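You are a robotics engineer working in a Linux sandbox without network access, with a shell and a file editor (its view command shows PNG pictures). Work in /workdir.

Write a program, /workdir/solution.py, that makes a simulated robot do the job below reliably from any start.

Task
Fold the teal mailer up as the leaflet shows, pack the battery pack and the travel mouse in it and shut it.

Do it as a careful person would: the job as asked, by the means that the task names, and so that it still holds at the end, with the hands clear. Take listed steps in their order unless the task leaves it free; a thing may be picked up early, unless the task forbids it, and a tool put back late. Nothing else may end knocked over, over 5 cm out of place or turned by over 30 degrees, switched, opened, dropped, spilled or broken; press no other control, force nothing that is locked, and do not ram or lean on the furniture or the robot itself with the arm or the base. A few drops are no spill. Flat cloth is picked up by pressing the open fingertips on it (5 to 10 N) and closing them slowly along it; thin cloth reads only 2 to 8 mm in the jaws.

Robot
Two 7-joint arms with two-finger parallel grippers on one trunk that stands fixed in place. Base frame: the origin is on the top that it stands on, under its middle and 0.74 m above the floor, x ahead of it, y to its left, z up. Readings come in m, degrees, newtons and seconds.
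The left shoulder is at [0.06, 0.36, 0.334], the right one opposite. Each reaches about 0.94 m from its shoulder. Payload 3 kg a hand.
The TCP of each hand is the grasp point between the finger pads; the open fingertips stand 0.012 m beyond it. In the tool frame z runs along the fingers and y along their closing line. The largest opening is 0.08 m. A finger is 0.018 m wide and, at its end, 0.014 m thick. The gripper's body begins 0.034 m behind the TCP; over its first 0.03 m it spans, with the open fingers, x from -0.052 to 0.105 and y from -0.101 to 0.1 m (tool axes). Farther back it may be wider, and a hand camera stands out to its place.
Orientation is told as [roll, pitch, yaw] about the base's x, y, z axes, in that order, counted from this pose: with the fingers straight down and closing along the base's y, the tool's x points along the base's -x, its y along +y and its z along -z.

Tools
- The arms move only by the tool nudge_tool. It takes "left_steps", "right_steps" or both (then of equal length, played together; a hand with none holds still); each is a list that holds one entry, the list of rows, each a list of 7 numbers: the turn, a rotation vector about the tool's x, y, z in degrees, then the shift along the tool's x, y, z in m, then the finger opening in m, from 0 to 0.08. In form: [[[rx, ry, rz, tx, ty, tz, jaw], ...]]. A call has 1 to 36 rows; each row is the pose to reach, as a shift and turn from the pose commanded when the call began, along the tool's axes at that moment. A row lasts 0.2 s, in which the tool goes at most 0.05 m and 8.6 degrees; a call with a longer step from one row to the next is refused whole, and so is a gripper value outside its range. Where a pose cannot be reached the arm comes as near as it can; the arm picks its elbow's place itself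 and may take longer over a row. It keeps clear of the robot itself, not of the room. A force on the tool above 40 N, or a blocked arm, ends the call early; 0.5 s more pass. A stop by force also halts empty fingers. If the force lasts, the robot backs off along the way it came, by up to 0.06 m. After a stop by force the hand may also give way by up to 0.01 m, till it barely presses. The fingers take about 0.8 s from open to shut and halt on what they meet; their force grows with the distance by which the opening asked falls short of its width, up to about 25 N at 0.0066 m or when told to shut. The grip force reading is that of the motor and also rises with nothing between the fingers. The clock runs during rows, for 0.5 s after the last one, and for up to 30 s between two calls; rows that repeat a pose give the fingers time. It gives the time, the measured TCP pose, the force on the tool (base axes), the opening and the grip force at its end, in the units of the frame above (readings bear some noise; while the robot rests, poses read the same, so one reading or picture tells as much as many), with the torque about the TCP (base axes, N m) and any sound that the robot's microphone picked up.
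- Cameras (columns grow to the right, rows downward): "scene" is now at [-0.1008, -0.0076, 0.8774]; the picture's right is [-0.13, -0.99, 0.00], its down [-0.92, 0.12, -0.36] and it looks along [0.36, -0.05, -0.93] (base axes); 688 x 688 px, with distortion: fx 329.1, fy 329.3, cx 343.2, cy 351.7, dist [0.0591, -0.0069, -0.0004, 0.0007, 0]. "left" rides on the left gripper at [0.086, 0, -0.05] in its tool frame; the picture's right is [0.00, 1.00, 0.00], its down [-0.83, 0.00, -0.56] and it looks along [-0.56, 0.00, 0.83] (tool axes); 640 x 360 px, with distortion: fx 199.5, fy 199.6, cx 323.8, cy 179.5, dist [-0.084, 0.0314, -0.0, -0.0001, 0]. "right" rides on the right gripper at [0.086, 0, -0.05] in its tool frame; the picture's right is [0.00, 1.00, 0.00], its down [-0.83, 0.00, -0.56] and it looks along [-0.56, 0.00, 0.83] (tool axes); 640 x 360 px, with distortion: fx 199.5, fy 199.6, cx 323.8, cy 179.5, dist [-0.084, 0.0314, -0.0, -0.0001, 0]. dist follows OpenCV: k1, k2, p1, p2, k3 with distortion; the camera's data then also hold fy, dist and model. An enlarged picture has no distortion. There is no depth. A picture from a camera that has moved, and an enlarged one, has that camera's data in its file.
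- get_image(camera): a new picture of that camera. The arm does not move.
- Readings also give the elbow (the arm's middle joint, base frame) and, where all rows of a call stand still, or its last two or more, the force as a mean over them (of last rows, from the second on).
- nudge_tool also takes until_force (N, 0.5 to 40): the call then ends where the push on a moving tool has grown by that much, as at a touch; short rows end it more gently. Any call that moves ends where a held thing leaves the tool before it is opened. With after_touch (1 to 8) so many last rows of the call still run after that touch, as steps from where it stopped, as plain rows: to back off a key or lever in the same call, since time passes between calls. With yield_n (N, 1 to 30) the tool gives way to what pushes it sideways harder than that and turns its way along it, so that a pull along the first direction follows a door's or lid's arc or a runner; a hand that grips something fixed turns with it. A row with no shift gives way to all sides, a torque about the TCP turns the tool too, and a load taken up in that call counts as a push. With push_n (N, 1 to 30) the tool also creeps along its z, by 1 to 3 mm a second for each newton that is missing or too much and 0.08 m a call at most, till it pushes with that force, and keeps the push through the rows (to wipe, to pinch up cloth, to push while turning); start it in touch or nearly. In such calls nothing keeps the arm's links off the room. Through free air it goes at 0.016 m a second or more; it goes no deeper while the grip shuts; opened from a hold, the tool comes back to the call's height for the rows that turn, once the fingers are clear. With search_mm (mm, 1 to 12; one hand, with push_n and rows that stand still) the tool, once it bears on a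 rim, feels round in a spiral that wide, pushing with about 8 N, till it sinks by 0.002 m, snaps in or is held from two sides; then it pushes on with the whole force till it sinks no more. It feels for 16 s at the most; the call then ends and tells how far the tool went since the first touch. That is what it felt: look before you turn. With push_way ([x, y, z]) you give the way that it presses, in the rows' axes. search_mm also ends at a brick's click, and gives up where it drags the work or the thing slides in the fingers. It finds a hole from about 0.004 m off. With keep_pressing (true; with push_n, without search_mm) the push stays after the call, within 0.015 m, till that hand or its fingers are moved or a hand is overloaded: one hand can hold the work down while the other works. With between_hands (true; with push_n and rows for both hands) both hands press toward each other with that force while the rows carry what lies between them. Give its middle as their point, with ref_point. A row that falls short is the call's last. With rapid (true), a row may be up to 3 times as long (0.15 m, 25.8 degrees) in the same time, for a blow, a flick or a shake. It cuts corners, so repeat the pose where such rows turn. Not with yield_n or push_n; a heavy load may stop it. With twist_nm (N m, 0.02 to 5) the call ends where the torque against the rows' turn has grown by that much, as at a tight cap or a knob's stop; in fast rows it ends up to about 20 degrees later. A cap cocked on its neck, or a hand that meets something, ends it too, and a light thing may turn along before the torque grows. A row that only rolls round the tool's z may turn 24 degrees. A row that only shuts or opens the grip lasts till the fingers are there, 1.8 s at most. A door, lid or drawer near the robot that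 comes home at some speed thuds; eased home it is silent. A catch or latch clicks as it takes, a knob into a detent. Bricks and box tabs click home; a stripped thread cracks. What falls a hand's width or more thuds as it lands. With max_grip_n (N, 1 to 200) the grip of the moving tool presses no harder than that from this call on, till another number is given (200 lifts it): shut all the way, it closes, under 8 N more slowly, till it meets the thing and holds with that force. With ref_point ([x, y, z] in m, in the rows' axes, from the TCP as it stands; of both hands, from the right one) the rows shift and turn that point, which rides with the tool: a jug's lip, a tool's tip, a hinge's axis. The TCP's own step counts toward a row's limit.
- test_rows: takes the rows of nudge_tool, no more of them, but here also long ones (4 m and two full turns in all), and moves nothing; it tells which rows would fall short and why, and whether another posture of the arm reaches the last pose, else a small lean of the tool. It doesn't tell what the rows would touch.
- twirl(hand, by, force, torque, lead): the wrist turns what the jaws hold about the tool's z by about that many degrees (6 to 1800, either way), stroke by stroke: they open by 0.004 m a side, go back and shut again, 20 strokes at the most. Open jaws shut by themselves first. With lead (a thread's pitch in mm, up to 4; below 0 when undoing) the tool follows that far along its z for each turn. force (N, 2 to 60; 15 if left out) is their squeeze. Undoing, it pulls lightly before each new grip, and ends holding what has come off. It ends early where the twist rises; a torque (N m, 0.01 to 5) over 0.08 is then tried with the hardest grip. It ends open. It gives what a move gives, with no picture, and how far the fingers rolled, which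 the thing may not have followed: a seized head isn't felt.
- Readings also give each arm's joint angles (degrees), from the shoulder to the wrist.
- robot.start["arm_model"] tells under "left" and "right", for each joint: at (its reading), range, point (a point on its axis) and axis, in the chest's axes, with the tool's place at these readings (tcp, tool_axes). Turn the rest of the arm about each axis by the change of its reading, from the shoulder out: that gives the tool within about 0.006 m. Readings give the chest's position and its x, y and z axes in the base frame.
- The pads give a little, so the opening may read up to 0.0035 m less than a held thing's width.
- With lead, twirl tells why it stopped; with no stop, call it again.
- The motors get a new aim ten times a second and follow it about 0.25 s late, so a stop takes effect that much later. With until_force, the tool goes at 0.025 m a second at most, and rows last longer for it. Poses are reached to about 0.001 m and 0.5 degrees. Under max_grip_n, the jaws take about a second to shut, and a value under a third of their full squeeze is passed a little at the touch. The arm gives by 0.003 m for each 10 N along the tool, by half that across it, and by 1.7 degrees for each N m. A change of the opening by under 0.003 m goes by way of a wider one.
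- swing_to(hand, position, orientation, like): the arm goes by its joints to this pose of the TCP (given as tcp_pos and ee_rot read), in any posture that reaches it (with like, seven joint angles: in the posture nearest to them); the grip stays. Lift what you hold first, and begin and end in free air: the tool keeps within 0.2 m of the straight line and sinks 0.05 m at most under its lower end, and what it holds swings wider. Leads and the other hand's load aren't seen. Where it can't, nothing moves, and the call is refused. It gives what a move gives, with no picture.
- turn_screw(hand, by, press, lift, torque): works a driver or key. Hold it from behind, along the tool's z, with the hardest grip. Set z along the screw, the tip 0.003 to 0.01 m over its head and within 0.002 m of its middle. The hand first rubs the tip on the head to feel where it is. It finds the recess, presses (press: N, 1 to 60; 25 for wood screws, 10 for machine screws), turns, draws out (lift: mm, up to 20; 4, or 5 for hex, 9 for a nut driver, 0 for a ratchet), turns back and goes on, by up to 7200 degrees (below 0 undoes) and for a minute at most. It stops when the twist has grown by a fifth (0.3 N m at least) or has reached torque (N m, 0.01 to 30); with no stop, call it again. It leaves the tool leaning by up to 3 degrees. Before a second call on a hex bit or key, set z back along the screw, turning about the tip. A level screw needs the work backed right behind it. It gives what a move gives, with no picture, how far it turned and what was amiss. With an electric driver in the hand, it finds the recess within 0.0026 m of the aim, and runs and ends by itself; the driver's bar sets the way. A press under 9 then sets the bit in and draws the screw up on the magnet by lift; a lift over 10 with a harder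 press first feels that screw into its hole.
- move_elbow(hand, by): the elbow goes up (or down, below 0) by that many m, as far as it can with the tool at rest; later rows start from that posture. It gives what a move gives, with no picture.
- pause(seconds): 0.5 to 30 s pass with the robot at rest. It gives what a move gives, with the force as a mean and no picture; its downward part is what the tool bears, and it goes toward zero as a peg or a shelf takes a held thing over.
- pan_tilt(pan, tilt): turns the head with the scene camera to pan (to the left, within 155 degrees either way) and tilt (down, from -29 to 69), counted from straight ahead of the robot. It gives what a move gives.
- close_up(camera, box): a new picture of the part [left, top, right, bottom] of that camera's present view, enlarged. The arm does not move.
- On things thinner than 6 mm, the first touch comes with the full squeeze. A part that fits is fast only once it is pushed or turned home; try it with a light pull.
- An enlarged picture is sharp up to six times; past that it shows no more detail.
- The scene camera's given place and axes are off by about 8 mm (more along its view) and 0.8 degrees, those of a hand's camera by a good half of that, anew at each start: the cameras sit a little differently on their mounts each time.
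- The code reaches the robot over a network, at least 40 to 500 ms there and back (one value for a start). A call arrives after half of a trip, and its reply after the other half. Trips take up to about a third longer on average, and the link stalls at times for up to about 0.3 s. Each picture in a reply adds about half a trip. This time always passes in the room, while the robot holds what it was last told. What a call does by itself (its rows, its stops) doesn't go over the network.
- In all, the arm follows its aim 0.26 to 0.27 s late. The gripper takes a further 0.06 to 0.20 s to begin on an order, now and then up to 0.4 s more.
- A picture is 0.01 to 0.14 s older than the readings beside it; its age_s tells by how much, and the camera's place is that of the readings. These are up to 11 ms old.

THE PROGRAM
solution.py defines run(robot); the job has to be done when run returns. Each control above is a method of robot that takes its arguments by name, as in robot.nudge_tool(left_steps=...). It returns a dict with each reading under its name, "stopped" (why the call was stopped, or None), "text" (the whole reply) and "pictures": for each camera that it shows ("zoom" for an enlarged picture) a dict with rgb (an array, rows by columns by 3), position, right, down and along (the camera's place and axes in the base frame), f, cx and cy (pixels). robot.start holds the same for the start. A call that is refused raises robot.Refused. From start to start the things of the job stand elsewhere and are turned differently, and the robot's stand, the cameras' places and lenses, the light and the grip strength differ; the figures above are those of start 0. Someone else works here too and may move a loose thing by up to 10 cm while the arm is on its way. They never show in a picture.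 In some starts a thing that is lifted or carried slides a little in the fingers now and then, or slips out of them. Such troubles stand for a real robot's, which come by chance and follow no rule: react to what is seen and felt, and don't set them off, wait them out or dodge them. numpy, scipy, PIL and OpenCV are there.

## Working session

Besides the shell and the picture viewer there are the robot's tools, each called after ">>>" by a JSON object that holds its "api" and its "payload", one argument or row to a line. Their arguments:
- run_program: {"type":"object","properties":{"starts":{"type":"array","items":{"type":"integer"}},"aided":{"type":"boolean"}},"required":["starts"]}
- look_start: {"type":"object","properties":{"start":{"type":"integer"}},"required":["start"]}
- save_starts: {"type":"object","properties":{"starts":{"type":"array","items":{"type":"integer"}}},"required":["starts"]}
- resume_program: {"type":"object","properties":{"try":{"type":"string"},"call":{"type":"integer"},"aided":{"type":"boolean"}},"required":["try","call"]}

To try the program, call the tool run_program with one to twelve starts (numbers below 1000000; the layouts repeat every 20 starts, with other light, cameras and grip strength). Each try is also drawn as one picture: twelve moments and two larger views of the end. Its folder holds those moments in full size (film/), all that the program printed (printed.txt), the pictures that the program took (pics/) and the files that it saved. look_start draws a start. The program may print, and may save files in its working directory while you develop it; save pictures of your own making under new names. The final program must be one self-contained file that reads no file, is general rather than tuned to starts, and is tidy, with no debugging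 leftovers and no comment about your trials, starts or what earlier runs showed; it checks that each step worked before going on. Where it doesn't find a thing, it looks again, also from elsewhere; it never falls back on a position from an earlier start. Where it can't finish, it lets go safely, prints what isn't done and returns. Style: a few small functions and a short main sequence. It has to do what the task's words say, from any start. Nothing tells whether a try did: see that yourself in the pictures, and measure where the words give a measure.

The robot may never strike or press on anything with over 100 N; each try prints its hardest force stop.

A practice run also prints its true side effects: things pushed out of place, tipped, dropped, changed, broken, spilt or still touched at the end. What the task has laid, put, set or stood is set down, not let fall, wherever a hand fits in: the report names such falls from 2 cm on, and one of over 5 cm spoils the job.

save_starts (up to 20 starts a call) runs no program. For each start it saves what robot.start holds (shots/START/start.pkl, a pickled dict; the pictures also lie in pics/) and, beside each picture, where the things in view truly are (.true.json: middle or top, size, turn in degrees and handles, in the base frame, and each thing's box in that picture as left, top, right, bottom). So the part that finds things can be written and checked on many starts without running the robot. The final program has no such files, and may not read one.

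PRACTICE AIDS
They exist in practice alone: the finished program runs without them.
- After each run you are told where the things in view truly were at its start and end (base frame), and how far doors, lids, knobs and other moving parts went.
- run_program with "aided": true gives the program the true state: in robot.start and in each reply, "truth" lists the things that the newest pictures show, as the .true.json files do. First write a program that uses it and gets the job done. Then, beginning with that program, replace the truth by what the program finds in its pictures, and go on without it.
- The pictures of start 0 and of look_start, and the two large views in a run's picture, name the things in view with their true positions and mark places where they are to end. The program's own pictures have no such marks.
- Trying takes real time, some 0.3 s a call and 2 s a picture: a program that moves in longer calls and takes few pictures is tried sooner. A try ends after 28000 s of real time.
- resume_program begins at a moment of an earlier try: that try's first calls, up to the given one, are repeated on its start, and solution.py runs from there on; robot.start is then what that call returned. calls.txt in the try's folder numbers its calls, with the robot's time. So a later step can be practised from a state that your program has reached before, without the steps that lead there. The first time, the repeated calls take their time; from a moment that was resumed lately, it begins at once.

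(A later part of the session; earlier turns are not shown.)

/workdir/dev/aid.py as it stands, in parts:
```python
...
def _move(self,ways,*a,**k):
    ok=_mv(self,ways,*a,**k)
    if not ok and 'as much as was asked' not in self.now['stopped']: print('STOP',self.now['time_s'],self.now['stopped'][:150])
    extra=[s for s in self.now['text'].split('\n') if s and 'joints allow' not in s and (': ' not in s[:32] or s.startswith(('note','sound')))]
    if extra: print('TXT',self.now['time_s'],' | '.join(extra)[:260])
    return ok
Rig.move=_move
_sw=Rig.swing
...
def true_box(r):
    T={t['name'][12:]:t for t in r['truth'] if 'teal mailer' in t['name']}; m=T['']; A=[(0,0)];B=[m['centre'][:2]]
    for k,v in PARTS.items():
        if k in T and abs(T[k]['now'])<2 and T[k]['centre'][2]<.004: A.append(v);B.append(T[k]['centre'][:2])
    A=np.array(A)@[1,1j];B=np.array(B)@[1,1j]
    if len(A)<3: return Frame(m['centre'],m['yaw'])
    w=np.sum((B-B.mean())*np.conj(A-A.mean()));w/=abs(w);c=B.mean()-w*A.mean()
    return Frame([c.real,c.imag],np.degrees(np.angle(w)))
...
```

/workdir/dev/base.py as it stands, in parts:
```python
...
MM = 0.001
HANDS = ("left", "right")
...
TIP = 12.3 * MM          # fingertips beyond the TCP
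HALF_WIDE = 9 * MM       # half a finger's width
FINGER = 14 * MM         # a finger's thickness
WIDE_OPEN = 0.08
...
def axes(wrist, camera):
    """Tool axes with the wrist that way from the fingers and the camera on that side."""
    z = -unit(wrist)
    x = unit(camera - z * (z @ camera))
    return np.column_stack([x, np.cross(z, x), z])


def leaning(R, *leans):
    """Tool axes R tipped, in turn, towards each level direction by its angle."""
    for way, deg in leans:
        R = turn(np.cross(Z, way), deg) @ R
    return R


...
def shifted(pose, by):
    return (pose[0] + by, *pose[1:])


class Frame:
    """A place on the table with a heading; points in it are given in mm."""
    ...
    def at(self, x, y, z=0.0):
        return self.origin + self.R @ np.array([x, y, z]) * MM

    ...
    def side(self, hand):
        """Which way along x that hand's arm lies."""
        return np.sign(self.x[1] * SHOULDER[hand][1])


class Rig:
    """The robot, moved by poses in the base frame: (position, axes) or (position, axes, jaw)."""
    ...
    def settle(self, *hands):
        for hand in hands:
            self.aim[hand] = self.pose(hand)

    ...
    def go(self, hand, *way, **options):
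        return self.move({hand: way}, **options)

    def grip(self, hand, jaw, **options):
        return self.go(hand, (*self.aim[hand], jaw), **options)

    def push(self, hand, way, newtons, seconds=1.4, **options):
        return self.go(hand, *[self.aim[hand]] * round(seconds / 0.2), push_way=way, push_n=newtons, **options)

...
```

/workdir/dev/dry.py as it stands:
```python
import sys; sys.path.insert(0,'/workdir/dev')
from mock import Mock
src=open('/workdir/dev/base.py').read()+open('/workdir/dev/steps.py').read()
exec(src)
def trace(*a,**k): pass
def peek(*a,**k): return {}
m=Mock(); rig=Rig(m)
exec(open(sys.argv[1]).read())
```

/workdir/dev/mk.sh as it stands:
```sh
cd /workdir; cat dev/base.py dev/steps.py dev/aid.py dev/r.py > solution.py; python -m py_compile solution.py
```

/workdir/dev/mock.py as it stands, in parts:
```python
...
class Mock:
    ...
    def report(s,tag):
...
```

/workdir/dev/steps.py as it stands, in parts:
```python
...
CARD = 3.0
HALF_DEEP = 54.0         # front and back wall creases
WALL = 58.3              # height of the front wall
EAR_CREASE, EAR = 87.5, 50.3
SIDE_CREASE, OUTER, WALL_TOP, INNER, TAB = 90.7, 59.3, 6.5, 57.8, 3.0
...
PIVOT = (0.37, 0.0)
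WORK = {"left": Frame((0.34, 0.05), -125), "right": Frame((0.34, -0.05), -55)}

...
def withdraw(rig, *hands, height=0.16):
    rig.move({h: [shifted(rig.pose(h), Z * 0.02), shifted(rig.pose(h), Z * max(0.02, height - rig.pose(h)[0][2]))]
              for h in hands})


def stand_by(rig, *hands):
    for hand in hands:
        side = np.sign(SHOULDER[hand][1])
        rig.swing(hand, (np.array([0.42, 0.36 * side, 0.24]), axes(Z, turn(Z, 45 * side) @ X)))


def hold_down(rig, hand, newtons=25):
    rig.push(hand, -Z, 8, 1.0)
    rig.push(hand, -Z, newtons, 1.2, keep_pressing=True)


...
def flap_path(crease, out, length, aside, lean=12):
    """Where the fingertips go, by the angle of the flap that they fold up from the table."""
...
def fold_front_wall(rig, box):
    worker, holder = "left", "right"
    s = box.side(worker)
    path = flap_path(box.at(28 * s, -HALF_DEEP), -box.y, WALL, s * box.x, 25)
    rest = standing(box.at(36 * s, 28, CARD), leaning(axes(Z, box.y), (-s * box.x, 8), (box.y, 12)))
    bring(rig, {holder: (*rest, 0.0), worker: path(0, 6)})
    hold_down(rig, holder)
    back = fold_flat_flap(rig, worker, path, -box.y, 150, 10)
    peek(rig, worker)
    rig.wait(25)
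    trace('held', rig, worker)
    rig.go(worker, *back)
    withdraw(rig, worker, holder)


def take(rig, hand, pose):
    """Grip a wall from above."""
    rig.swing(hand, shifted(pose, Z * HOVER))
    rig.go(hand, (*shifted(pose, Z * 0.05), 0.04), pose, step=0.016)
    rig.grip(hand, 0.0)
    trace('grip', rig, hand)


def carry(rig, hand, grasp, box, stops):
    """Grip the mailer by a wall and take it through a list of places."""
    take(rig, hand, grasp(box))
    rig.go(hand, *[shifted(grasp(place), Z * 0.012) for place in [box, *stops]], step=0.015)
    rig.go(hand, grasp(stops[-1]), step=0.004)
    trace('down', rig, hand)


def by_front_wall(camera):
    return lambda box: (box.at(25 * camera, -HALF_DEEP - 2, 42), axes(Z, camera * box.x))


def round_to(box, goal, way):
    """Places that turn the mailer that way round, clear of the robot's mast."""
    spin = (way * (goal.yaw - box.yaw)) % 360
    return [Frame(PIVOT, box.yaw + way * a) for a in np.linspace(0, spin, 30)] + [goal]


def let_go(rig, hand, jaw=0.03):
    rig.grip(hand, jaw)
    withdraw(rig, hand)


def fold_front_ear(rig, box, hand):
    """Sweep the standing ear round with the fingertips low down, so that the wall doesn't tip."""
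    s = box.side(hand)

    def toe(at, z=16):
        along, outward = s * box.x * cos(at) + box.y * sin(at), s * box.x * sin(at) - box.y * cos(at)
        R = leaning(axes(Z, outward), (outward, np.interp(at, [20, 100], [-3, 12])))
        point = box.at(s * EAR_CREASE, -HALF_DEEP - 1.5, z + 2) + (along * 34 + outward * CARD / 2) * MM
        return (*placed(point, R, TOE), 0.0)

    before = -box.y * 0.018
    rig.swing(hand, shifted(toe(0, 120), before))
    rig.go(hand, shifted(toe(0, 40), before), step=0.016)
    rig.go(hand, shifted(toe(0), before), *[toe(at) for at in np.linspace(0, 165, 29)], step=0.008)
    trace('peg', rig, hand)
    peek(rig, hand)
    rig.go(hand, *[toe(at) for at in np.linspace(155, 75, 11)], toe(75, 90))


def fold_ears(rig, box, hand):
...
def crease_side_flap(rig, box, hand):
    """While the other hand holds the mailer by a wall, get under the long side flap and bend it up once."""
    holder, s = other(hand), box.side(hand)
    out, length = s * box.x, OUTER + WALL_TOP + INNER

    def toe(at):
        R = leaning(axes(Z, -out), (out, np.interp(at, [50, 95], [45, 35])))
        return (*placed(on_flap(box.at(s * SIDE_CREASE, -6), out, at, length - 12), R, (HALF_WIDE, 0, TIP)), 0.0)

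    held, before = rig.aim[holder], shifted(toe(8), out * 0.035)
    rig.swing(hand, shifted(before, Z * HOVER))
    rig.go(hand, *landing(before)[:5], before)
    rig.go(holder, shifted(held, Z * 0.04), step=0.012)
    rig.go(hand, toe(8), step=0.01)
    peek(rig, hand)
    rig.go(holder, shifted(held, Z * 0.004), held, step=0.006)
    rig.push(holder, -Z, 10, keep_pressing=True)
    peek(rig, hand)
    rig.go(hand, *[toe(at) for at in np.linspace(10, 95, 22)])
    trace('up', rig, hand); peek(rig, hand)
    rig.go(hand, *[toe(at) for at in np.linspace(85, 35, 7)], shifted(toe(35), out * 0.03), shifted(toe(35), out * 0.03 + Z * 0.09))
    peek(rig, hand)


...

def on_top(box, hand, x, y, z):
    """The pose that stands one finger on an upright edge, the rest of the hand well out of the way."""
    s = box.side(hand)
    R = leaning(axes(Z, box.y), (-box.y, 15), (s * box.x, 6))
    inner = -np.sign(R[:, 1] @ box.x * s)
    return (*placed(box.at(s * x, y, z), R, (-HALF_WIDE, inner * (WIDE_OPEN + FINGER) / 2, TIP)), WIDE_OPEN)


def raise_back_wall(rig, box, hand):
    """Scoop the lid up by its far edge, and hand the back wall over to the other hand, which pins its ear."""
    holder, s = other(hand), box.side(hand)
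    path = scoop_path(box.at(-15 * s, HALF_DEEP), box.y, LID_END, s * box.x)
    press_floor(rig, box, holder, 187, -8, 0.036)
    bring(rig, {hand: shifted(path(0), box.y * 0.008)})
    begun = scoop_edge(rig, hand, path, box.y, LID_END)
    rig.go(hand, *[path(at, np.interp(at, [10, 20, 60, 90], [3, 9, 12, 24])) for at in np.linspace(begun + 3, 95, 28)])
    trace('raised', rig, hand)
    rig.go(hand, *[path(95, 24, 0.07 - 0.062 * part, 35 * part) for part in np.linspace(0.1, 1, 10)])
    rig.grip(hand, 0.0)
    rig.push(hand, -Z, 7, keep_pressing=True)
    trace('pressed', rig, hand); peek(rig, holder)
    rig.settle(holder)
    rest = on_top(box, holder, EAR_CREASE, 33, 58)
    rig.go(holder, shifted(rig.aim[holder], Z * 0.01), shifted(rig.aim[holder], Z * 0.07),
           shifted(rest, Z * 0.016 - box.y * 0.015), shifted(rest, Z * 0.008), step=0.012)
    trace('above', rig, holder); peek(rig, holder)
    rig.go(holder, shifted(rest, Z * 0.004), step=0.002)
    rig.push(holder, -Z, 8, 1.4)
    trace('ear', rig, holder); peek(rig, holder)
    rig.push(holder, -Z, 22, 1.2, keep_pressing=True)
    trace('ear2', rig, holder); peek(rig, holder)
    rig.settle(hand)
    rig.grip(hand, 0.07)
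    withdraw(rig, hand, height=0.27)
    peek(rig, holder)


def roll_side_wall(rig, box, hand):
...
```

```bash
cd /workdir
python - <<'E'
s=open('dev/steps.py').read()
s=s.replace('''    path = flap_path(box.at(28 * s, -HALF_DEEP), -box.y, WALL, s * box.x, 25)
''','''    arc = flap_path(box.at(28 * s, -HALF_DEEP), -box.y, WALL, s * box.x, 25)

    def path(at, gap=0.0):
        return shifted(arc(at, gap), s * box.x * np.interp(at, [70, 125], [0, 32]) * MM)

''').replace("path, -box.y, 150, 10)","path, -box.y, 149, 10)")
s=s.replace("before = -box.y * 0.018","before = -box.y * 0.028").replace("shifted(toe(0), before), *[toe(at)","shifted(toe(0), before), *[toe(at)")
s=s.replace("(0.34, 0.05), -125","(0.34, 0.07), -125").replace("(0.34, -0.05), -55","(0.34, -0.07), -55")
s=s.replace('''def on_top(box, hand, x, y, z):''','''def on_top(box, hand, x, y, z, camera, forward):''').replace('''    R = leaning(axes(Z, box.y), (-box.y, 15), (s * box.x, 6))
''','''    R = leaning(axes(Z, camera * box.y), (-box.y, forward), (s * box.x, 6))
''').replace("(-HALF_WIDE, inner * (WIDE_OPEN + FINGER) / 2, TIP)","(-camera * HALF_WIDE, inner * (WIDE_OPEN + FINGER) / 2, TIP)").replace("on_top(box, holder, EAR_CREASE, 33, 58)","on_top(box, holder, EAR_CREASE, 33, 58, 1, 15)")
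s=s.replace('''    rig.grip(hand, 0.07)
    withdraw(rig, hand, height=0.27)
    peek(rig, holder)
''','''    rig.grip(hand, 0.07)
    held = rig.aim[hand]
    rig.go(hand, shifted(held, box.y * 0.035), shifted(held, box.y * 0.11 - Z * 0.012), shifted(held, box.y * 0.05), step=0.012)
    withdraw(rig, hand, height=0.27)
''')
s=s.replace("for at in np.linspace(10, 95, 22)])","for at in np.linspace(10, 91, 21)])")
s=s.replace('''    trace('above', rig, holder); peek(rig, holder)
''','').replace('''    trace('ear', rig, holder); peek(rig, holder)
''','')
s+='''

def by_side_wall(hand, y=-10, z=42):
    return lambda box: (box.at(box.side(hand) * EAR_CREASE, y, z), axes(Z, -box.y))


def lock_side_wall(rig, box, hand):
    """Pinch the double wall together and press it down till its tabs are in their slots."""
    out = box.side(hand) * box.x
    p, R = by_side_wall(hand, z=37)(box)
    for jaw in (0.022, 0.012):
        pose = (p + out * (0.005 - jaw / 2), R, jaw)
        if not rig.go(hand, *[pose] * 4, step=0.003):
            rig.go(hand, *[pose] * 3)
        trace('jaw', rig, hand); peek(rig, hand)
    rig.grip(hand, 0.0)
    trace('sq', rig, hand); peek(rig, hand)
    rig.jaw[hand] = 0.009
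    rig.push(hand, -Z, 12, 1.6)
    trace('press', rig, hand); peek(rig, hand)
    rig.push(hand, -Z, 25, 1.6)
    trace('press', rig, hand); peek(rig, hand)


def hold_wall_top(rig, box, hand):
    """Go from gripping the finished wall to bearing down on it with one finger."""
    rig.settle(hand)
    rest = on_top(box, hand, EAR_CREASE, -15, OUTER + CARD, -1, 3)
    rig.go(hand, (*rig.aim[hand], 0.03), (*shifted(rig.aim[hand], Z * 0.045), 0.05), shifted(rest, Z * 0.012), shifted(rest, Z * 0.004), step=0.008)
    hold_down(rig, hand, 22)
'''
open('dev/steps.py','w').write(s)
s=open('dev/aid.py').read()
a=s.index("    extra=[");b=s.index("    return ok")
s=s[:a]+'''    extra=[s for s in self.now['text'].split('\\n') if s and not s.startswith(('left_','right_','time_s','chest','head pan','left joints','right joints','stopped'))]
    if extra: print('TXT',self.now['time_s'],' | '.join(extra)[:200])
'''+s[b:]
open('dev/aid.py','w').write(s)
E
cat > dev/r.py <<'E'
def look(rig): return true_box(peek(rig))
def run(robot):
    rig=Rig(robot)
    stand_by(rig,*HANDS); box=look(rig)
    fold_front_wall(rig,box); stand_by(rig,'left'); box=look(rig)
    carry(rig,'right',by_front_wall(-1),box,round_to(box,WORK['right'],-1)); let_go(rig,'right'); stand_by(rig,'right'); box=look(rig)
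    fold_ears(rig,box,'right'); withdraw(rig,'left'); stand_by(rig,*HANDS); box=look(rig)
    carry(rig,'right',by_front_wall(1),box,[WORK['left']]); let_go(rig,'right'); box=look(rig)
    fold_ears(rig,box,'left')
    withdraw(rig,'right'); stand_by(rig,'left'); box=look(rig)
    take(rig,'right',by_front_wall(1)(box))
    crease_side_flap(rig,box,'left'); let_go(rig,'right'); box=look(rig)
    raise_back_wall(rig,box,'left'); box=look(rig)
    roll_side_wall(rig,box,'left'); lock_side_wall(rig,box,'left')
    rig.grip('left',.03); peek(rig,'left')
E
sh dev/mk.sh
cat > dev/d1.py <<'E'
for c,y in(((.306,-.037),110),((.266,-.035),61),((.335,-.029),127)):
    stand_by(rig,*HANDS); m.report('-')
    fold_front_wall(rig,Frame(c,y)); m.report('fw')
stand_by(rig,*HANDS)
box=WORK['left']; fold_ears(rig,box,'left'); withdraw(rig,'right'); m.report('ears')
stand_by(rig,*HANDS)
raise_back_wall(rig,box,'left'); m.report('bw')
roll_side_wall(rig,box,'left'); lock_side_wall(rig,box,'left'); m.report('roll')
stand_by(rig,'right'); box=WORK['right']; rig.go('left',by_side_wall('left')(box)); m.report('carry')
crease_side_flap(rig,box,'right'); m.report('crease')
hold_wall_top(rig,box,'left'); m.report('top')
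roll_side_wall(rig,box,'right'); lock_side_wall(rig,box,'right'); m.report('roll')
E
python dev/dry.py dev/d1.py | grep -v '^-'
```

```text
fw         t  60 n14 | l err0 q4<148 q5 0..45 q6 -7..29 q7 -157..-117 ey0.32 | r err0 q4<164 q5 -29..-6 q6 -18..10 q7 44..62 ey0.34 gap9
fw         t 119 n28 | l err0 q4<133 q5 0..26 q6 14..47 q7 -181..-156 ey0.25 | r err0 q4<157 q5 -30..-1 q6 -3..24 q7 102..118 ey0.31 gap9
fw         t 178 n42 | l err0 q4<154 q5 -14..20 q6 -12..25 q7 -121..-100 ey0.36 | r err0 q4<161 q5 15..50 q6 -16..13 q7 -27..3 ey0.31 gap9
ears       t 232 n60 | l err0 q4<171 q5 -23..34 q6 2..54 q7 -149..-5 ey0.37 | r err0 q4<162 q5 -0..-0 q6 3..46 q7 -135..-91 ey0.36 gap7
bw         t 286 n82 | l err0 q4<160 q5 0..49 q6 37..87 q7 -135..-77 ey0.36 | r err0 q4<169 q5 -64..-0 q6 -2..46 q7 -135..-34 ey0.36 gap12
roll       t 313 n92 | l err0 q4<159 q5 -1..35 q6 7..44 q7 -56..2 ey0.35 gap9
carry      t 318 n94 | l err0 q4<156 q5 2..16 q6 7..13 q7 8..82 ey0.26 | r err0 q4<160 q5 -0..-0 q6 46..46 q7 -135..-135 ey0.36 gap1000
crease     t 338 n102 | l err0 q4<151 q5 6..14 q6 12..18 q7 83..90 ey0.23 | r err0 q4<149 q5 33..49 q6 48..69 q7 21..34 ey0.39 gap72
top        t 345 n105 | l err0 q4<162 q5 -25..5 q6 5..19 q7 90..115 ey0.26 gap185
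roll       t 372 n115 | r err0 q4<159 q5 -1..35 q6 7..44 q7 -56..2 ey0.35 gap8
```

```bash
cd /workdir && cat dev/base.py && cat dev/steps.py
```

```text
import cv2
import numpy as np
from scipy.spatial.transform import Rotation

X, Y, Z = np.eye(3)
MM = 0.001
HANDS = ("left", "right")
SHOULDER = {"left": np.array([0.06, 0.36, 0.334]), "right": np.array([0.06, -0.36, 0.334])}
FINGERS_DOWN = np.diag([-1.0, 1.0, -1.0])
TIP = 12.3 * MM          # fingertips beyond the TCP
HALF_WIDE = 9 * MM       # half a finger's width
FINGER = 14 * MM         # a finger's thickness
WIDE_OPEN = 0.08


class Trouble(Exception):
    """A step did not work out."""


def sin(deg):
    return np.sin(np.radians(deg))


def cos(deg):
    return np.cos(np.radians(deg))


def unit(v):
    return np.asarray(v, float) / np.linalg.norm(v)


def turn(axis, deg):
    return Rotation.from_rotvec(unit(axis) * np.radians(deg)).as_matrix()


def heading(v):
    return np.degrees(np.arctan2(v[1], v[0]))


def wrap(deg, middle=0.0):
    return (deg - middle + 180) % 360 - 180 + middle


def other(hand):
    return "left" if hand == "right" else "right"


def axes(wrist, camera):
    """Tool axes with the wrist that way from the fingers and the camera on that side."""
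    z = -unit(wrist)
    x = unit(camera - z * (z @ camera))
    return np.column_stack([x, np.cross(z, x), z])


def leaning(R, *leans):
    """Tool axes R tipped, in turn, towards each level direction by its angle."""
    for way, deg in leans:
        R = turn(np.cross(Z, way), deg) @ R
    return R


def placed(point, R, spot=(0, 0, TIP)):
    """The tool pose that puts a spot of the hand (tool axes) at a point."""
    return point - R @ np.asarray(spot, float), R


def standing(point, R, jaw=0.0):
    """The tool pose with the fingertips over a point and their lowest corner at its height."""
    rise = abs(R[2, 0]) * HALF_WIDE + abs(R[2, 1]) * (jaw / 2 + FINGER)
    return placed(point + Z * rise, R)


def shifted(pose, by):
    return (pose[0] + by, *pose[1:])


class Frame:
    """A place on the table with a heading; points in it are given in mm."""

    def __init__(self, origin, yaw):
        self.origin = np.array([origin[0], origin[1], 0.0])
        self.yaw = yaw
        self.R = turn(Z, yaw)
        self.x, self.y = self.R[:, 0], self.R[:, 1]

    def at(self, x, y, z=0.0):
        return self.origin + self.R @ np.array([x, y, z]) * MM

    def local(self, point):
        return (point - self.origin) @ self.R / MM

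    def side(self, hand):
        """Which way along x that hand's arm lies."""
        return np.sign(self.x[1] * SHOULDER[hand][1])


class Rig:
    """The robot, moved by poses in the base frame: (position, axes) or (position, axes, jaw)."""

    def __init__(self, robot):
        self.robot = robot
        self.now = robot.start
        self.aim = {}
        self.jaw = {h: float(np.clip(self.gap(h), 0, WIDE_OPEN)) for h in HANDS}
        self.settle(*HANDS)

    def pose(self, hand):
        R = Rotation.from_euler("xyz", self.now[hand + "_ee_rot"], degrees=True).as_matrix()
        return np.array(self.now[hand + "_tcp_pos"]), R @ FINGERS_DOWN

    def force(self, hand):
        return np.array(self.now[hand + "_contact_force"])

    def gap(self, hand):
        return self.now[hand + "_finger_gap"]

    def settle(self, *hands):
        for hand in hands:
            self.aim[hand] = self.pose(hand)

    def rows(self, hand, way, step, spin):
        (p, R), jaw, rows = self.aim[hand], self.jaw[hand], []
        for pose in way:
            q, Q = pose[:2]
            jaw = pose[2] if len(pose) > 2 else jaw
            twist = Rotation.from_matrix(R.T @ Q).as_rotvec()
            need = max(np.linalg.norm(q - p) / step, np.degrees(np.linalg.norm(twist)) / spin)
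            count = max(1, int(np.ceil(need - 1e-6)))
            for part in np.arange(1, count + 1) / count:
                rows.append((p + (q - p) * part, R @ Rotation.from_rotvec(twist * part).as_matrix(), jaw))
            p, R = q, Q
        return rows

    def move(self, ways, step=0.03, spin=8.0, push_way=None, **options):
        """Lead each hand through its poses; tells whether they got through without a stop."""
        paths = {hand: self.rows(hand, way, step, spin) for hand, way in ways.items()}
        length = max(map(len, paths.values()))
        for first in range(0, length, 36):
            call, ends = dict(options), {}
            for hand, path in paths.items():
                p, R = self.aim[hand]
                part = [path[min(i, len(path) - 1)] for i in range(first, min(first + 36, length))]
                call[hand + "_steps"] = [[[*Rotation.from_matrix(R.T @ Q).as_rotvec(degrees=True).tolist(),
                                           *(R.T @ (q - p)).tolist(), float(jaw)] for q, Q, jaw in part]]
                ends[hand] = part[-1]
                if push_way is not None:
                    call["push_way"] = (R.T @ push_way).tolist()
            self.now = self.robot.nudge_tool(**call)
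            for hand, (q, Q, jaw) in ends.items():
                self.aim[hand], self.jaw[hand] = (q, Q), jaw
            if self.now["stopped"]:
                self.settle(*HANDS)
                return False
            if "push_n" in options:
                self.settle(*ways)
        return True

    def go(self, hand, *way, **options):
        return self.move({hand: way}, **options)

    def grip(self, hand, jaw, **options):
        return self.go(hand, (*self.aim[hand], jaw), **options)

    def push(self, hand, way, newtons, seconds=1.4, **options):
        return self.go(hand, *[self.aim[hand]] * round(seconds / 0.2), push_way=way, push_n=newtons, **options)

    def wait(self, seconds):
        self.now = self.robot.pause(seconds=seconds)

    def swing(self, hand, pose, like=None):
        p, R = pose[:2]
        rpy = Rotation.from_matrix(R @ FINGERS_DOWN).as_euler("xyz", degrees=True)
        if like is None:
            bearing = heading(p - SHOULDER[hand])
            mirror = np.sign(SHOULDER[hand][1])
            like = [-mirror * bearing, 20, 0, 150, 0, 20, wrap(mirror * (heading(-R[:, 0]) - bearing), -45)]
        self.now = self.robot.swing_to(hand=hand, position=p.tolist(), orientation=rpy.tolist(),
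                                       like=[float(q) for q in like])
        self.settle(hand)
        if self.now["stopped"]:
            self.settle(*HANDS)


# The mailer's measures in mm: x along its length, y towards the lid, from the middle of its floor.
CARD = 3.0
HALF_DEEP = 54.0         # front and back wall creases
WALL = 58.3              # height of the front wall
EAR_CREASE, EAR = 87.5, 50.3
SIDE_CREASE, OUTER, WALL_TOP, INNER, TAB = 90.7, 59.3, 6.5, 57.8, 3.0
LID_END = 217.0          # from the back wall's crease to the end of the tuck
TOE = (-HALF_WIDE, 0, TIP)   # the edge of the shut fingertips that faces away from the camera
HOVER = 0.10
PIVOT = (0.37, 0.0)
WORK = {"left": Frame((0.34, 0.07), -125), "right": Frame((0.34, -0.07), -55)}


def landing(pose):
    """The way straight down to just above a pose, slowing as it gets near."""
    return [shifted(pose, Z * height * MM) for height in (70, 48, 33, 23, 16, 11, 7, 4)]


def bring(rig, poses):
    """Take hands from wherever they are to just above their poses."""
    for hand, pose in poses.items():
        rig.swing(hand, shifted(pose, Z * HOVER))
    rig.move({hand: landing(pose) for hand, pose in poses.items()})


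def withdraw(rig, *hands, height=0.16):
    rig.move({h: [shifted(rig.pose(h), Z * 0.02), shifted(rig.pose(h), Z * max(0.02, height - rig.pose(h)[0][2]))]
              for h in hands})


def stand_by(rig, *hands):
    for hand in hands:
        side = np.sign(SHOULDER[hand][1])
        rig.swing(hand, (np.array([0.42, 0.36 * side, 0.24]), axes(Z, turn(Z, 45 * side) @ X)))


def hold_down(rig, hand, newtons=25):
    rig.push(hand, -Z, 8, 1.0)
    rig.push(hand, -Z, newtons, 1.2, keep_pressing=True)


def on_flap(crease, out, angle, reach):
    """The point of a flap's outer face that far from its crease, with the flap raised by that angle."""
    along, outward = out * cos(angle) + Z * sin(angle), out * sin(angle) - Z * cos(angle)
    return crease + (Z * CARD / 2 + along * reach + outward * CARD / 2) * MM


def toe_on(point, R, way):
    """The pose that puts the edge of the shut fingertips that leads along a way at a point."""
    lead = np.tanh(5 * R.T @ way)
    return (*placed(point, R, (lead[0] * HALF_WIDE, lead[1] * FINGER, TIP)), 0.0)


def flap_path(crease, out, length, aside, lean=12):
    """Where the fingertips go, by the angle of the flap that they fold up from the table."""
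    def pose(at, gap=0.0):
        R = leaning(axes(Z, out), (aside, np.interp(at, [4, 9, 40, 90], [0, 16, 16, 8])),
                    (out, np.interp(at, [8, 20, 90, 140], [0, 12, 12, lean])))
        reach = length + gap - np.interp(at, [35, 40, 60, 90], [0, 1, 2, 11])
        return (*placed(on_flap(crease, out, at, reach), R, TOE), 0.0)
    return pose


def lift_edge(rig, hand, path, out, push, angles):
    """Push on a flat flap's edge and raise it by friction; tells how far off the edge was found."""
    rig.go(hand, shifted(path(0, 6), Z * 0.8 * MM), shifted(path(0, 2), Z * 0.4 * MM), step=0.0012)
    rig.push(hand, -out, push)
    trace('push', rig, hand)
    slip = rig.aim[hand][0] - path(0)[0]
    rig.go(hand, *[shifted(path(at), slip) for at in angles], push_way=-out, push_n=push)
    trace('lifted', rig, hand)
    return out * (slip @ out)


def fold_flat_flap(rig, hand, path, out, angle, push):
    """Fold a flap that lies on the table over to that angle; gives the way back."""
    slip = lift_edge(rig, hand, path, out, push, (2, 4, 5, 6, 7, 8, 9, 11, 13, 15, 17, 20, 23, 26, 29, 32, 35))
    way = [shifted(path(at), slip) for at in np.linspace(40, angle, 18)]
    rig.go(hand, *way)
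    trace('folded', rig, hand)
    return way[-3:2:-2]


def fold_front_wall(rig, box):
    worker, holder = "left", "right"
    s = box.side(worker)
    arc = flap_path(box.at(28 * s, -HALF_DEEP), -box.y, WALL, s * box.x, 25)

    def path(at, gap=0.0):
        return shifted(arc(at, gap), s * box.x * np.interp(at, [70, 125], [0, 32]) * MM)

    rest = standing(box.at(36 * s, 28, CARD), leaning(axes(Z, box.y), (-s * box.x, 8), (box.y, 12)))
    bring(rig, {holder: (*rest, 0.0), worker: path(0, 6)})
    hold_down(rig, holder)
    back = fold_flat_flap(rig, worker, path, -box.y, 149, 10)
    peek(rig, worker)
    rig.wait(25)
    trace('held', rig, worker)
    rig.go(worker, *back)
    withdraw(rig, worker, holder)


def take(rig, hand, pose):
    """Grip a wall from above."""
    rig.swing(hand, shifted(pose, Z * HOVER))
    rig.go(hand, (*shifted(pose, Z * 0.05), 0.04), pose, step=0.016)
    rig.grip(hand, 0.0)
    trace('grip', rig, hand)


def carry(rig, hand, grasp, box, stops):
    """Grip the mailer by a wall and take it through a list of places."""
    take(rig, hand, grasp(box))
    rig.go(hand, *[shifted(grasp(place), Z * 0.012) for place in [box, *stops]], step=0.015)
    rig.go(hand, grasp(stops[-1]), step=0.004)
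    trace('down', rig, hand)


def by_front_wall(camera):
    return lambda box: (box.at(25 * camera, -HALF_DEEP - 2, 42), axes(Z, camera * box.x))


def round_to(box, goal, way):
    """Places that turn the mailer that way round, clear of the robot's mast."""
    spin = (way * (goal.yaw - box.yaw)) % 360
    return [Frame(PIVOT, box.yaw + way * a) for a in np.linspace(0, spin, 30)] + [goal]


def let_go(rig, hand, jaw=0.03):
    rig.grip(hand, jaw)
    withdraw(rig, hand)


def fold_front_ear(rig, box, hand):
    """Sweep the standing ear round with the fingertips low down, so that the wall doesn't tip."""
    s = box.side(hand)

    def toe(at, z=16):
        along, outward = s * box.x * cos(at) + box.y * sin(at), s * box.x * sin(at) - box.y * cos(at)
        R = leaning(axes(Z, outward), (outward, np.interp(at, [20, 100], [-3, 12])))
        point = box.at(s * EAR_CREASE, -HALF_DEEP - 1.5, z + 2) + (along * 34 + outward * CARD / 2) * MM
        return (*placed(point, R, TOE), 0.0)

    before = -box.y * 0.028
    rig.swing(hand, shifted(toe(0, 120), before))
    rig.go(hand, shifted(toe(0, 40), before), step=0.016)
    rig.go(hand, shifted(toe(0), before), *[toe(at) for at in np.linspace(0, 165, 29)], step=0.008)
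    trace('peg', rig, hand)
    peek(rig, hand)
    rig.go(hand, *[toe(at) for at in np.linspace(155, 75, 11)], toe(75, 90))


def fold_ears(rig, box, hand):
    holder, s = other(hand), box.side(hand)
    press_floor(rig, box, holder, 142, 26, WIDE_OPEN)
    trace('hold', rig, holder)
    fold_front_ear(rig, box, hand)
    path = flap_path(box.at(EAR_CREASE * s, 79), s * box.x, EAR, box.y)
    rig.go(hand, shifted(path(0, 6), Z * 0.09), *landing(path(0, 6)))
    back = fold_flat_flap(rig, hand, path, s * box.x, 162, 7)
    peek(rig, hand)
    rig.go(hand, *back)
    withdraw(rig, hand)


def scoop_path(crease, out, length, camera):
    """Where the open hand goes, by the angle of a long flap whose edge lies on its farther pad."""
    upright = axes(Z, camera)
    far = np.sign(upright[:, 1] @ out)

    def pose(at, depth=0.0, jaw=0.07, aside=0.0, final=0.0):
        back = np.interp(length * np.radians(at), [0, 8, 28, length * 0.9, length * 1.57], [3, 8, 30, 30, final])
        R = leaning(upright, (camera, aside), (out, back))
        point = on_flap(crease, out, at, length) + Z * 1.2 * MM
        return (*placed(point, R, (0, far * jaw / 2, TIP - depth * MM)), jaw)
    return pose


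def scoop_edge(rig, hand, path, out, length):
    """Lower the pad beside the flap's edge, press it on and raise the edge by friction."""
    if not rig.go(hand, shifted(path(0), out * 0.008 - Z * 0.002), step=0.0015, until_force=3):
        rig.go(hand, shifted(rig.aim[hand], Z * 0.6 * MM))
    trace('low', rig, hand)
    rig.push(hand, -out, 5, 2.4)
    trace('push', rig, hand)
    slip = rig.aim[hand][0] - path(0)[0]
    angles = np.degrees(np.linspace(2, 28, 12) / length)
    rig.go(hand, *[shifted(path(at), slip) for at in angles], push_way=-out, push_n=5)
    trace('lifted', rig, hand)
    return angles[-1]


def crease_side_flap(rig, box, hand):
    """While the other hand holds the mailer by a wall, get under the long side flap and bend it up once."""
    holder, s = other(hand), box.side(hand)
    out, length = s * box.x, OUTER + WALL_TOP + INNER

    def toe(at):
        R = leaning(axes(Z, -out), (out, np.interp(at, [50, 95], [45, 35])))
        return (*placed(on_flap(box.at(s * SIDE_CREASE, -6), out, at, length - 12), R, (HALF_WIDE, 0, TIP)), 0.0)

    held, before = rig.aim[holder], shifted(toe(8), out * 0.035)
    rig.swing(hand, shifted(before, Z * HOVER))
    rig.go(hand, *landing(before)[:5], before)
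    rig.go(holder, shifted(held, Z * 0.04), step=0.012)
    rig.go(hand, toe(8), step=0.01)
    peek(rig, hand)
    rig.go(holder, shifted(held, Z * 0.004), held, step=0.006)
    rig.push(holder, -Z, 10, keep_pressing=True)
    peek(rig, hand)
    rig.go(hand, *[toe(at) for at in np.linspace(10, 91, 21)])
    trace('up', rig, hand); peek(rig, hand)
    rig.go(hand, *[toe(at) for at in np.linspace(85, 35, 7)], shifted(toe(35), out * 0.03), shifted(toe(35), out * 0.03 + Z * 0.09))
    peek(rig, hand)


def press_floor(rig, box, hand, x, y, jaw):
    """Hold the blank down with open fingers."""
    bring(rig, {hand: (*placed(box.at(x * box.side(hand), y, CARD), axes(Z, box.y)), jaw)})
    hold_down(rig, hand)


def on_top(box, hand, x, y, z, camera, forward):
    """The pose that stands one finger on an upright edge, the rest of the hand well out of the way."""
    s = box.side(hand)
    R = leaning(axes(Z, camera * box.y), (-box.y, forward), (s * box.x, 6))
    inner = -np.sign(R[:, 1] @ box.x * s)
    return (*placed(box.at(s * x, y, z), R, (-camera * HALF_WIDE, inner * (WIDE_OPEN + FINGER) / 2, TIP)), WIDE_OPEN)


def raise_back_wall(rig, box, hand):
    """Scoop the lid up by its far edge, and hand the back wall over to the other hand, which pins its ear."""
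    holder, s = other(hand), box.side(hand)
    path = scoop_path(box.at(-15 * s, HALF_DEEP), box.y, LID_END, s * box.x)
    press_floor(rig, box, holder, 187, -8, 0.036)
    bring(rig, {hand: shifted(path(0), box.y * 0.008)})
    begun = scoop_edge(rig, hand, path, box.y, LID_END)
    rig.go(hand, *[path(at, np.interp(at, [10, 20, 60, 90], [3, 9, 12, 24])) for at in np.linspace(begun + 3, 95, 28)])
    trace('raised', rig, hand)
    rig.go(hand, *[path(95, 24, 0.07 - 0.062 * part, 35 * part) for part in np.linspace(0.1, 1, 10)])
    rig.grip(hand, 0.0)
    rig.push(hand, -Z, 7, keep_pressing=True)
    trace('pressed', rig, hand); peek(rig, holder)
    rig.settle(holder)
    rest = on_top(box, holder, EAR_CREASE, 33, 58, 1, 15)
    rig.go(holder, shifted(rig.aim[holder], Z * 0.01), shifted(rig.aim[holder], Z * 0.07),
           shifted(rest, Z * 0.016 - box.y * 0.015), shifted(rest, Z * 0.008), step=0.012)
    rig.go(holder, shifted(rest, Z * 0.004), step=0.002)
    rig.push(holder, -Z, 8, 1.4)
    rig.push(holder, -Z, 22, 1.2, keep_pressing=True)
    trace('ear2', rig, holder); peek(rig, holder)
    rig.settle(hand)
    rig.grip(hand, 0.07)
    held = rig.aim[hand]
    rig.go(hand, shifted(held, box.y * 0.035), shifted(held, box.y * 0.11 - Z * 0.012), shifted(held, box.y * 0.05), step=0.012)
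    withdraw(rig, hand, height=0.27)


def roll_side_wall(rig, box, hand):
    s = box.side(hand)
    out, y, R = s * box.x, -10, axes(Z, -box.y)
    length = OUTER + WALL_TOP + INNER
    inward = -np.sign(R[:, 1] @ out)

    def inner_finger(point, jaw, across, lean=0.0):
        return (*placed(point, leaning(R, (out, lean)), (0, inward * (jaw / 2 + across), TIP)), jaw)

    def rising(at):
        return inner_finger(on_flap(box.at(s * SIDE_CREASE, y), out, at, length - 14), 0.0, FINGER, np.interp(at, [40, 75], [20, 0]))

    def rolling(at):
        top = box.at(s * np.interp(at, [0, 90], [SIDE_CREASE, SIDE_CREASE - WALL_TOP]), y, OUTER)
        point = on_flap(top, out, 90 + at, np.interp(at, [0, 90, 130], [51, 50, 42]))
        if at <= 90:
            return inner_finger(point, np.interp(at, [40, 90], [0, 0.06]), np.interp(at, [70, 90], [FINGER, 5 * MM]))
        outer_pad = np.interp(at, [90, 105, 120, 135], [104, 98, 94, 92])
        return inner_finger(point, (outer_pad - s * box.local(point)[0]) * MM, 0)

    start = shifted(rising(22), out * 0.03)
    rig.swing(hand, shifted(start, Z * HOVER))
    rig.go(hand, shifted(start, Z * 0.06), start, step=0.016)
    rig.go(hand, *[rising(at) for at in np.linspace(22, 90, 18)], step=0.01)
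    trace('90', rig, hand); peek(rig, hand)
    rig.go(hand, *[rolling(at) for at in np.linspace(5, 90, 18)])
    trace('over', rig, hand); peek(rig, hand)
    if not rig.go(hand, *[rolling(at) for at in np.linspace(95, 145, 11)]):
        rig.go(hand, rolling(145))
    trace('145', rig, hand); peek(rig, hand)


def by_side_wall(hand, y=-10, z=42):
    return lambda box: (box.at(box.side(hand) * EAR_CREASE, y, z), axes(Z, -box.y))


def lock_side_wall(rig, box, hand):
    """Pinch the double wall together and press it down till its tabs are in their slots."""
    out = box.side(hand) * box.x
    p, R = by_side_wall(hand, z=37)(box)
    for jaw in (0.022, 0.012):
        pose = (p + out * (0.005 - jaw / 2), R, jaw)
        if not rig.go(hand, *[pose] * 4, step=0.003):
            rig.go(hand, *[pose] * 3)
        trace('jaw', rig, hand); peek(rig, hand)
    rig.grip(hand, 0.0)
    trace('sq', rig, hand); peek(rig, hand)
    rig.jaw[hand] = 0.009
    rig.push(hand, -Z, 12, 1.6)
    trace('press', rig, hand); peek(rig, hand)
    rig.push(hand, -Z, 25, 1.6)
    trace('press', rig, hand); peek(rig, hand)


def hold_wall_top(rig, box, hand):
    """Go from gripping the finished wall to bearing down on it with one finger."""
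    rig.settle(hand)
    rest = on_top(box, hand, EAR_CREASE, -15, OUTER + CARD, -1, 3)
    rig.go(hand, (*rig.aim[hand], 0.03), (*shifted(rig.aim[hand], Z * 0.045), 0.05), shifted(rest, Z * 0.012), shifted(rest, Z * 0.004), step=0.008)
    hold_down(rig, hand, 22)
```

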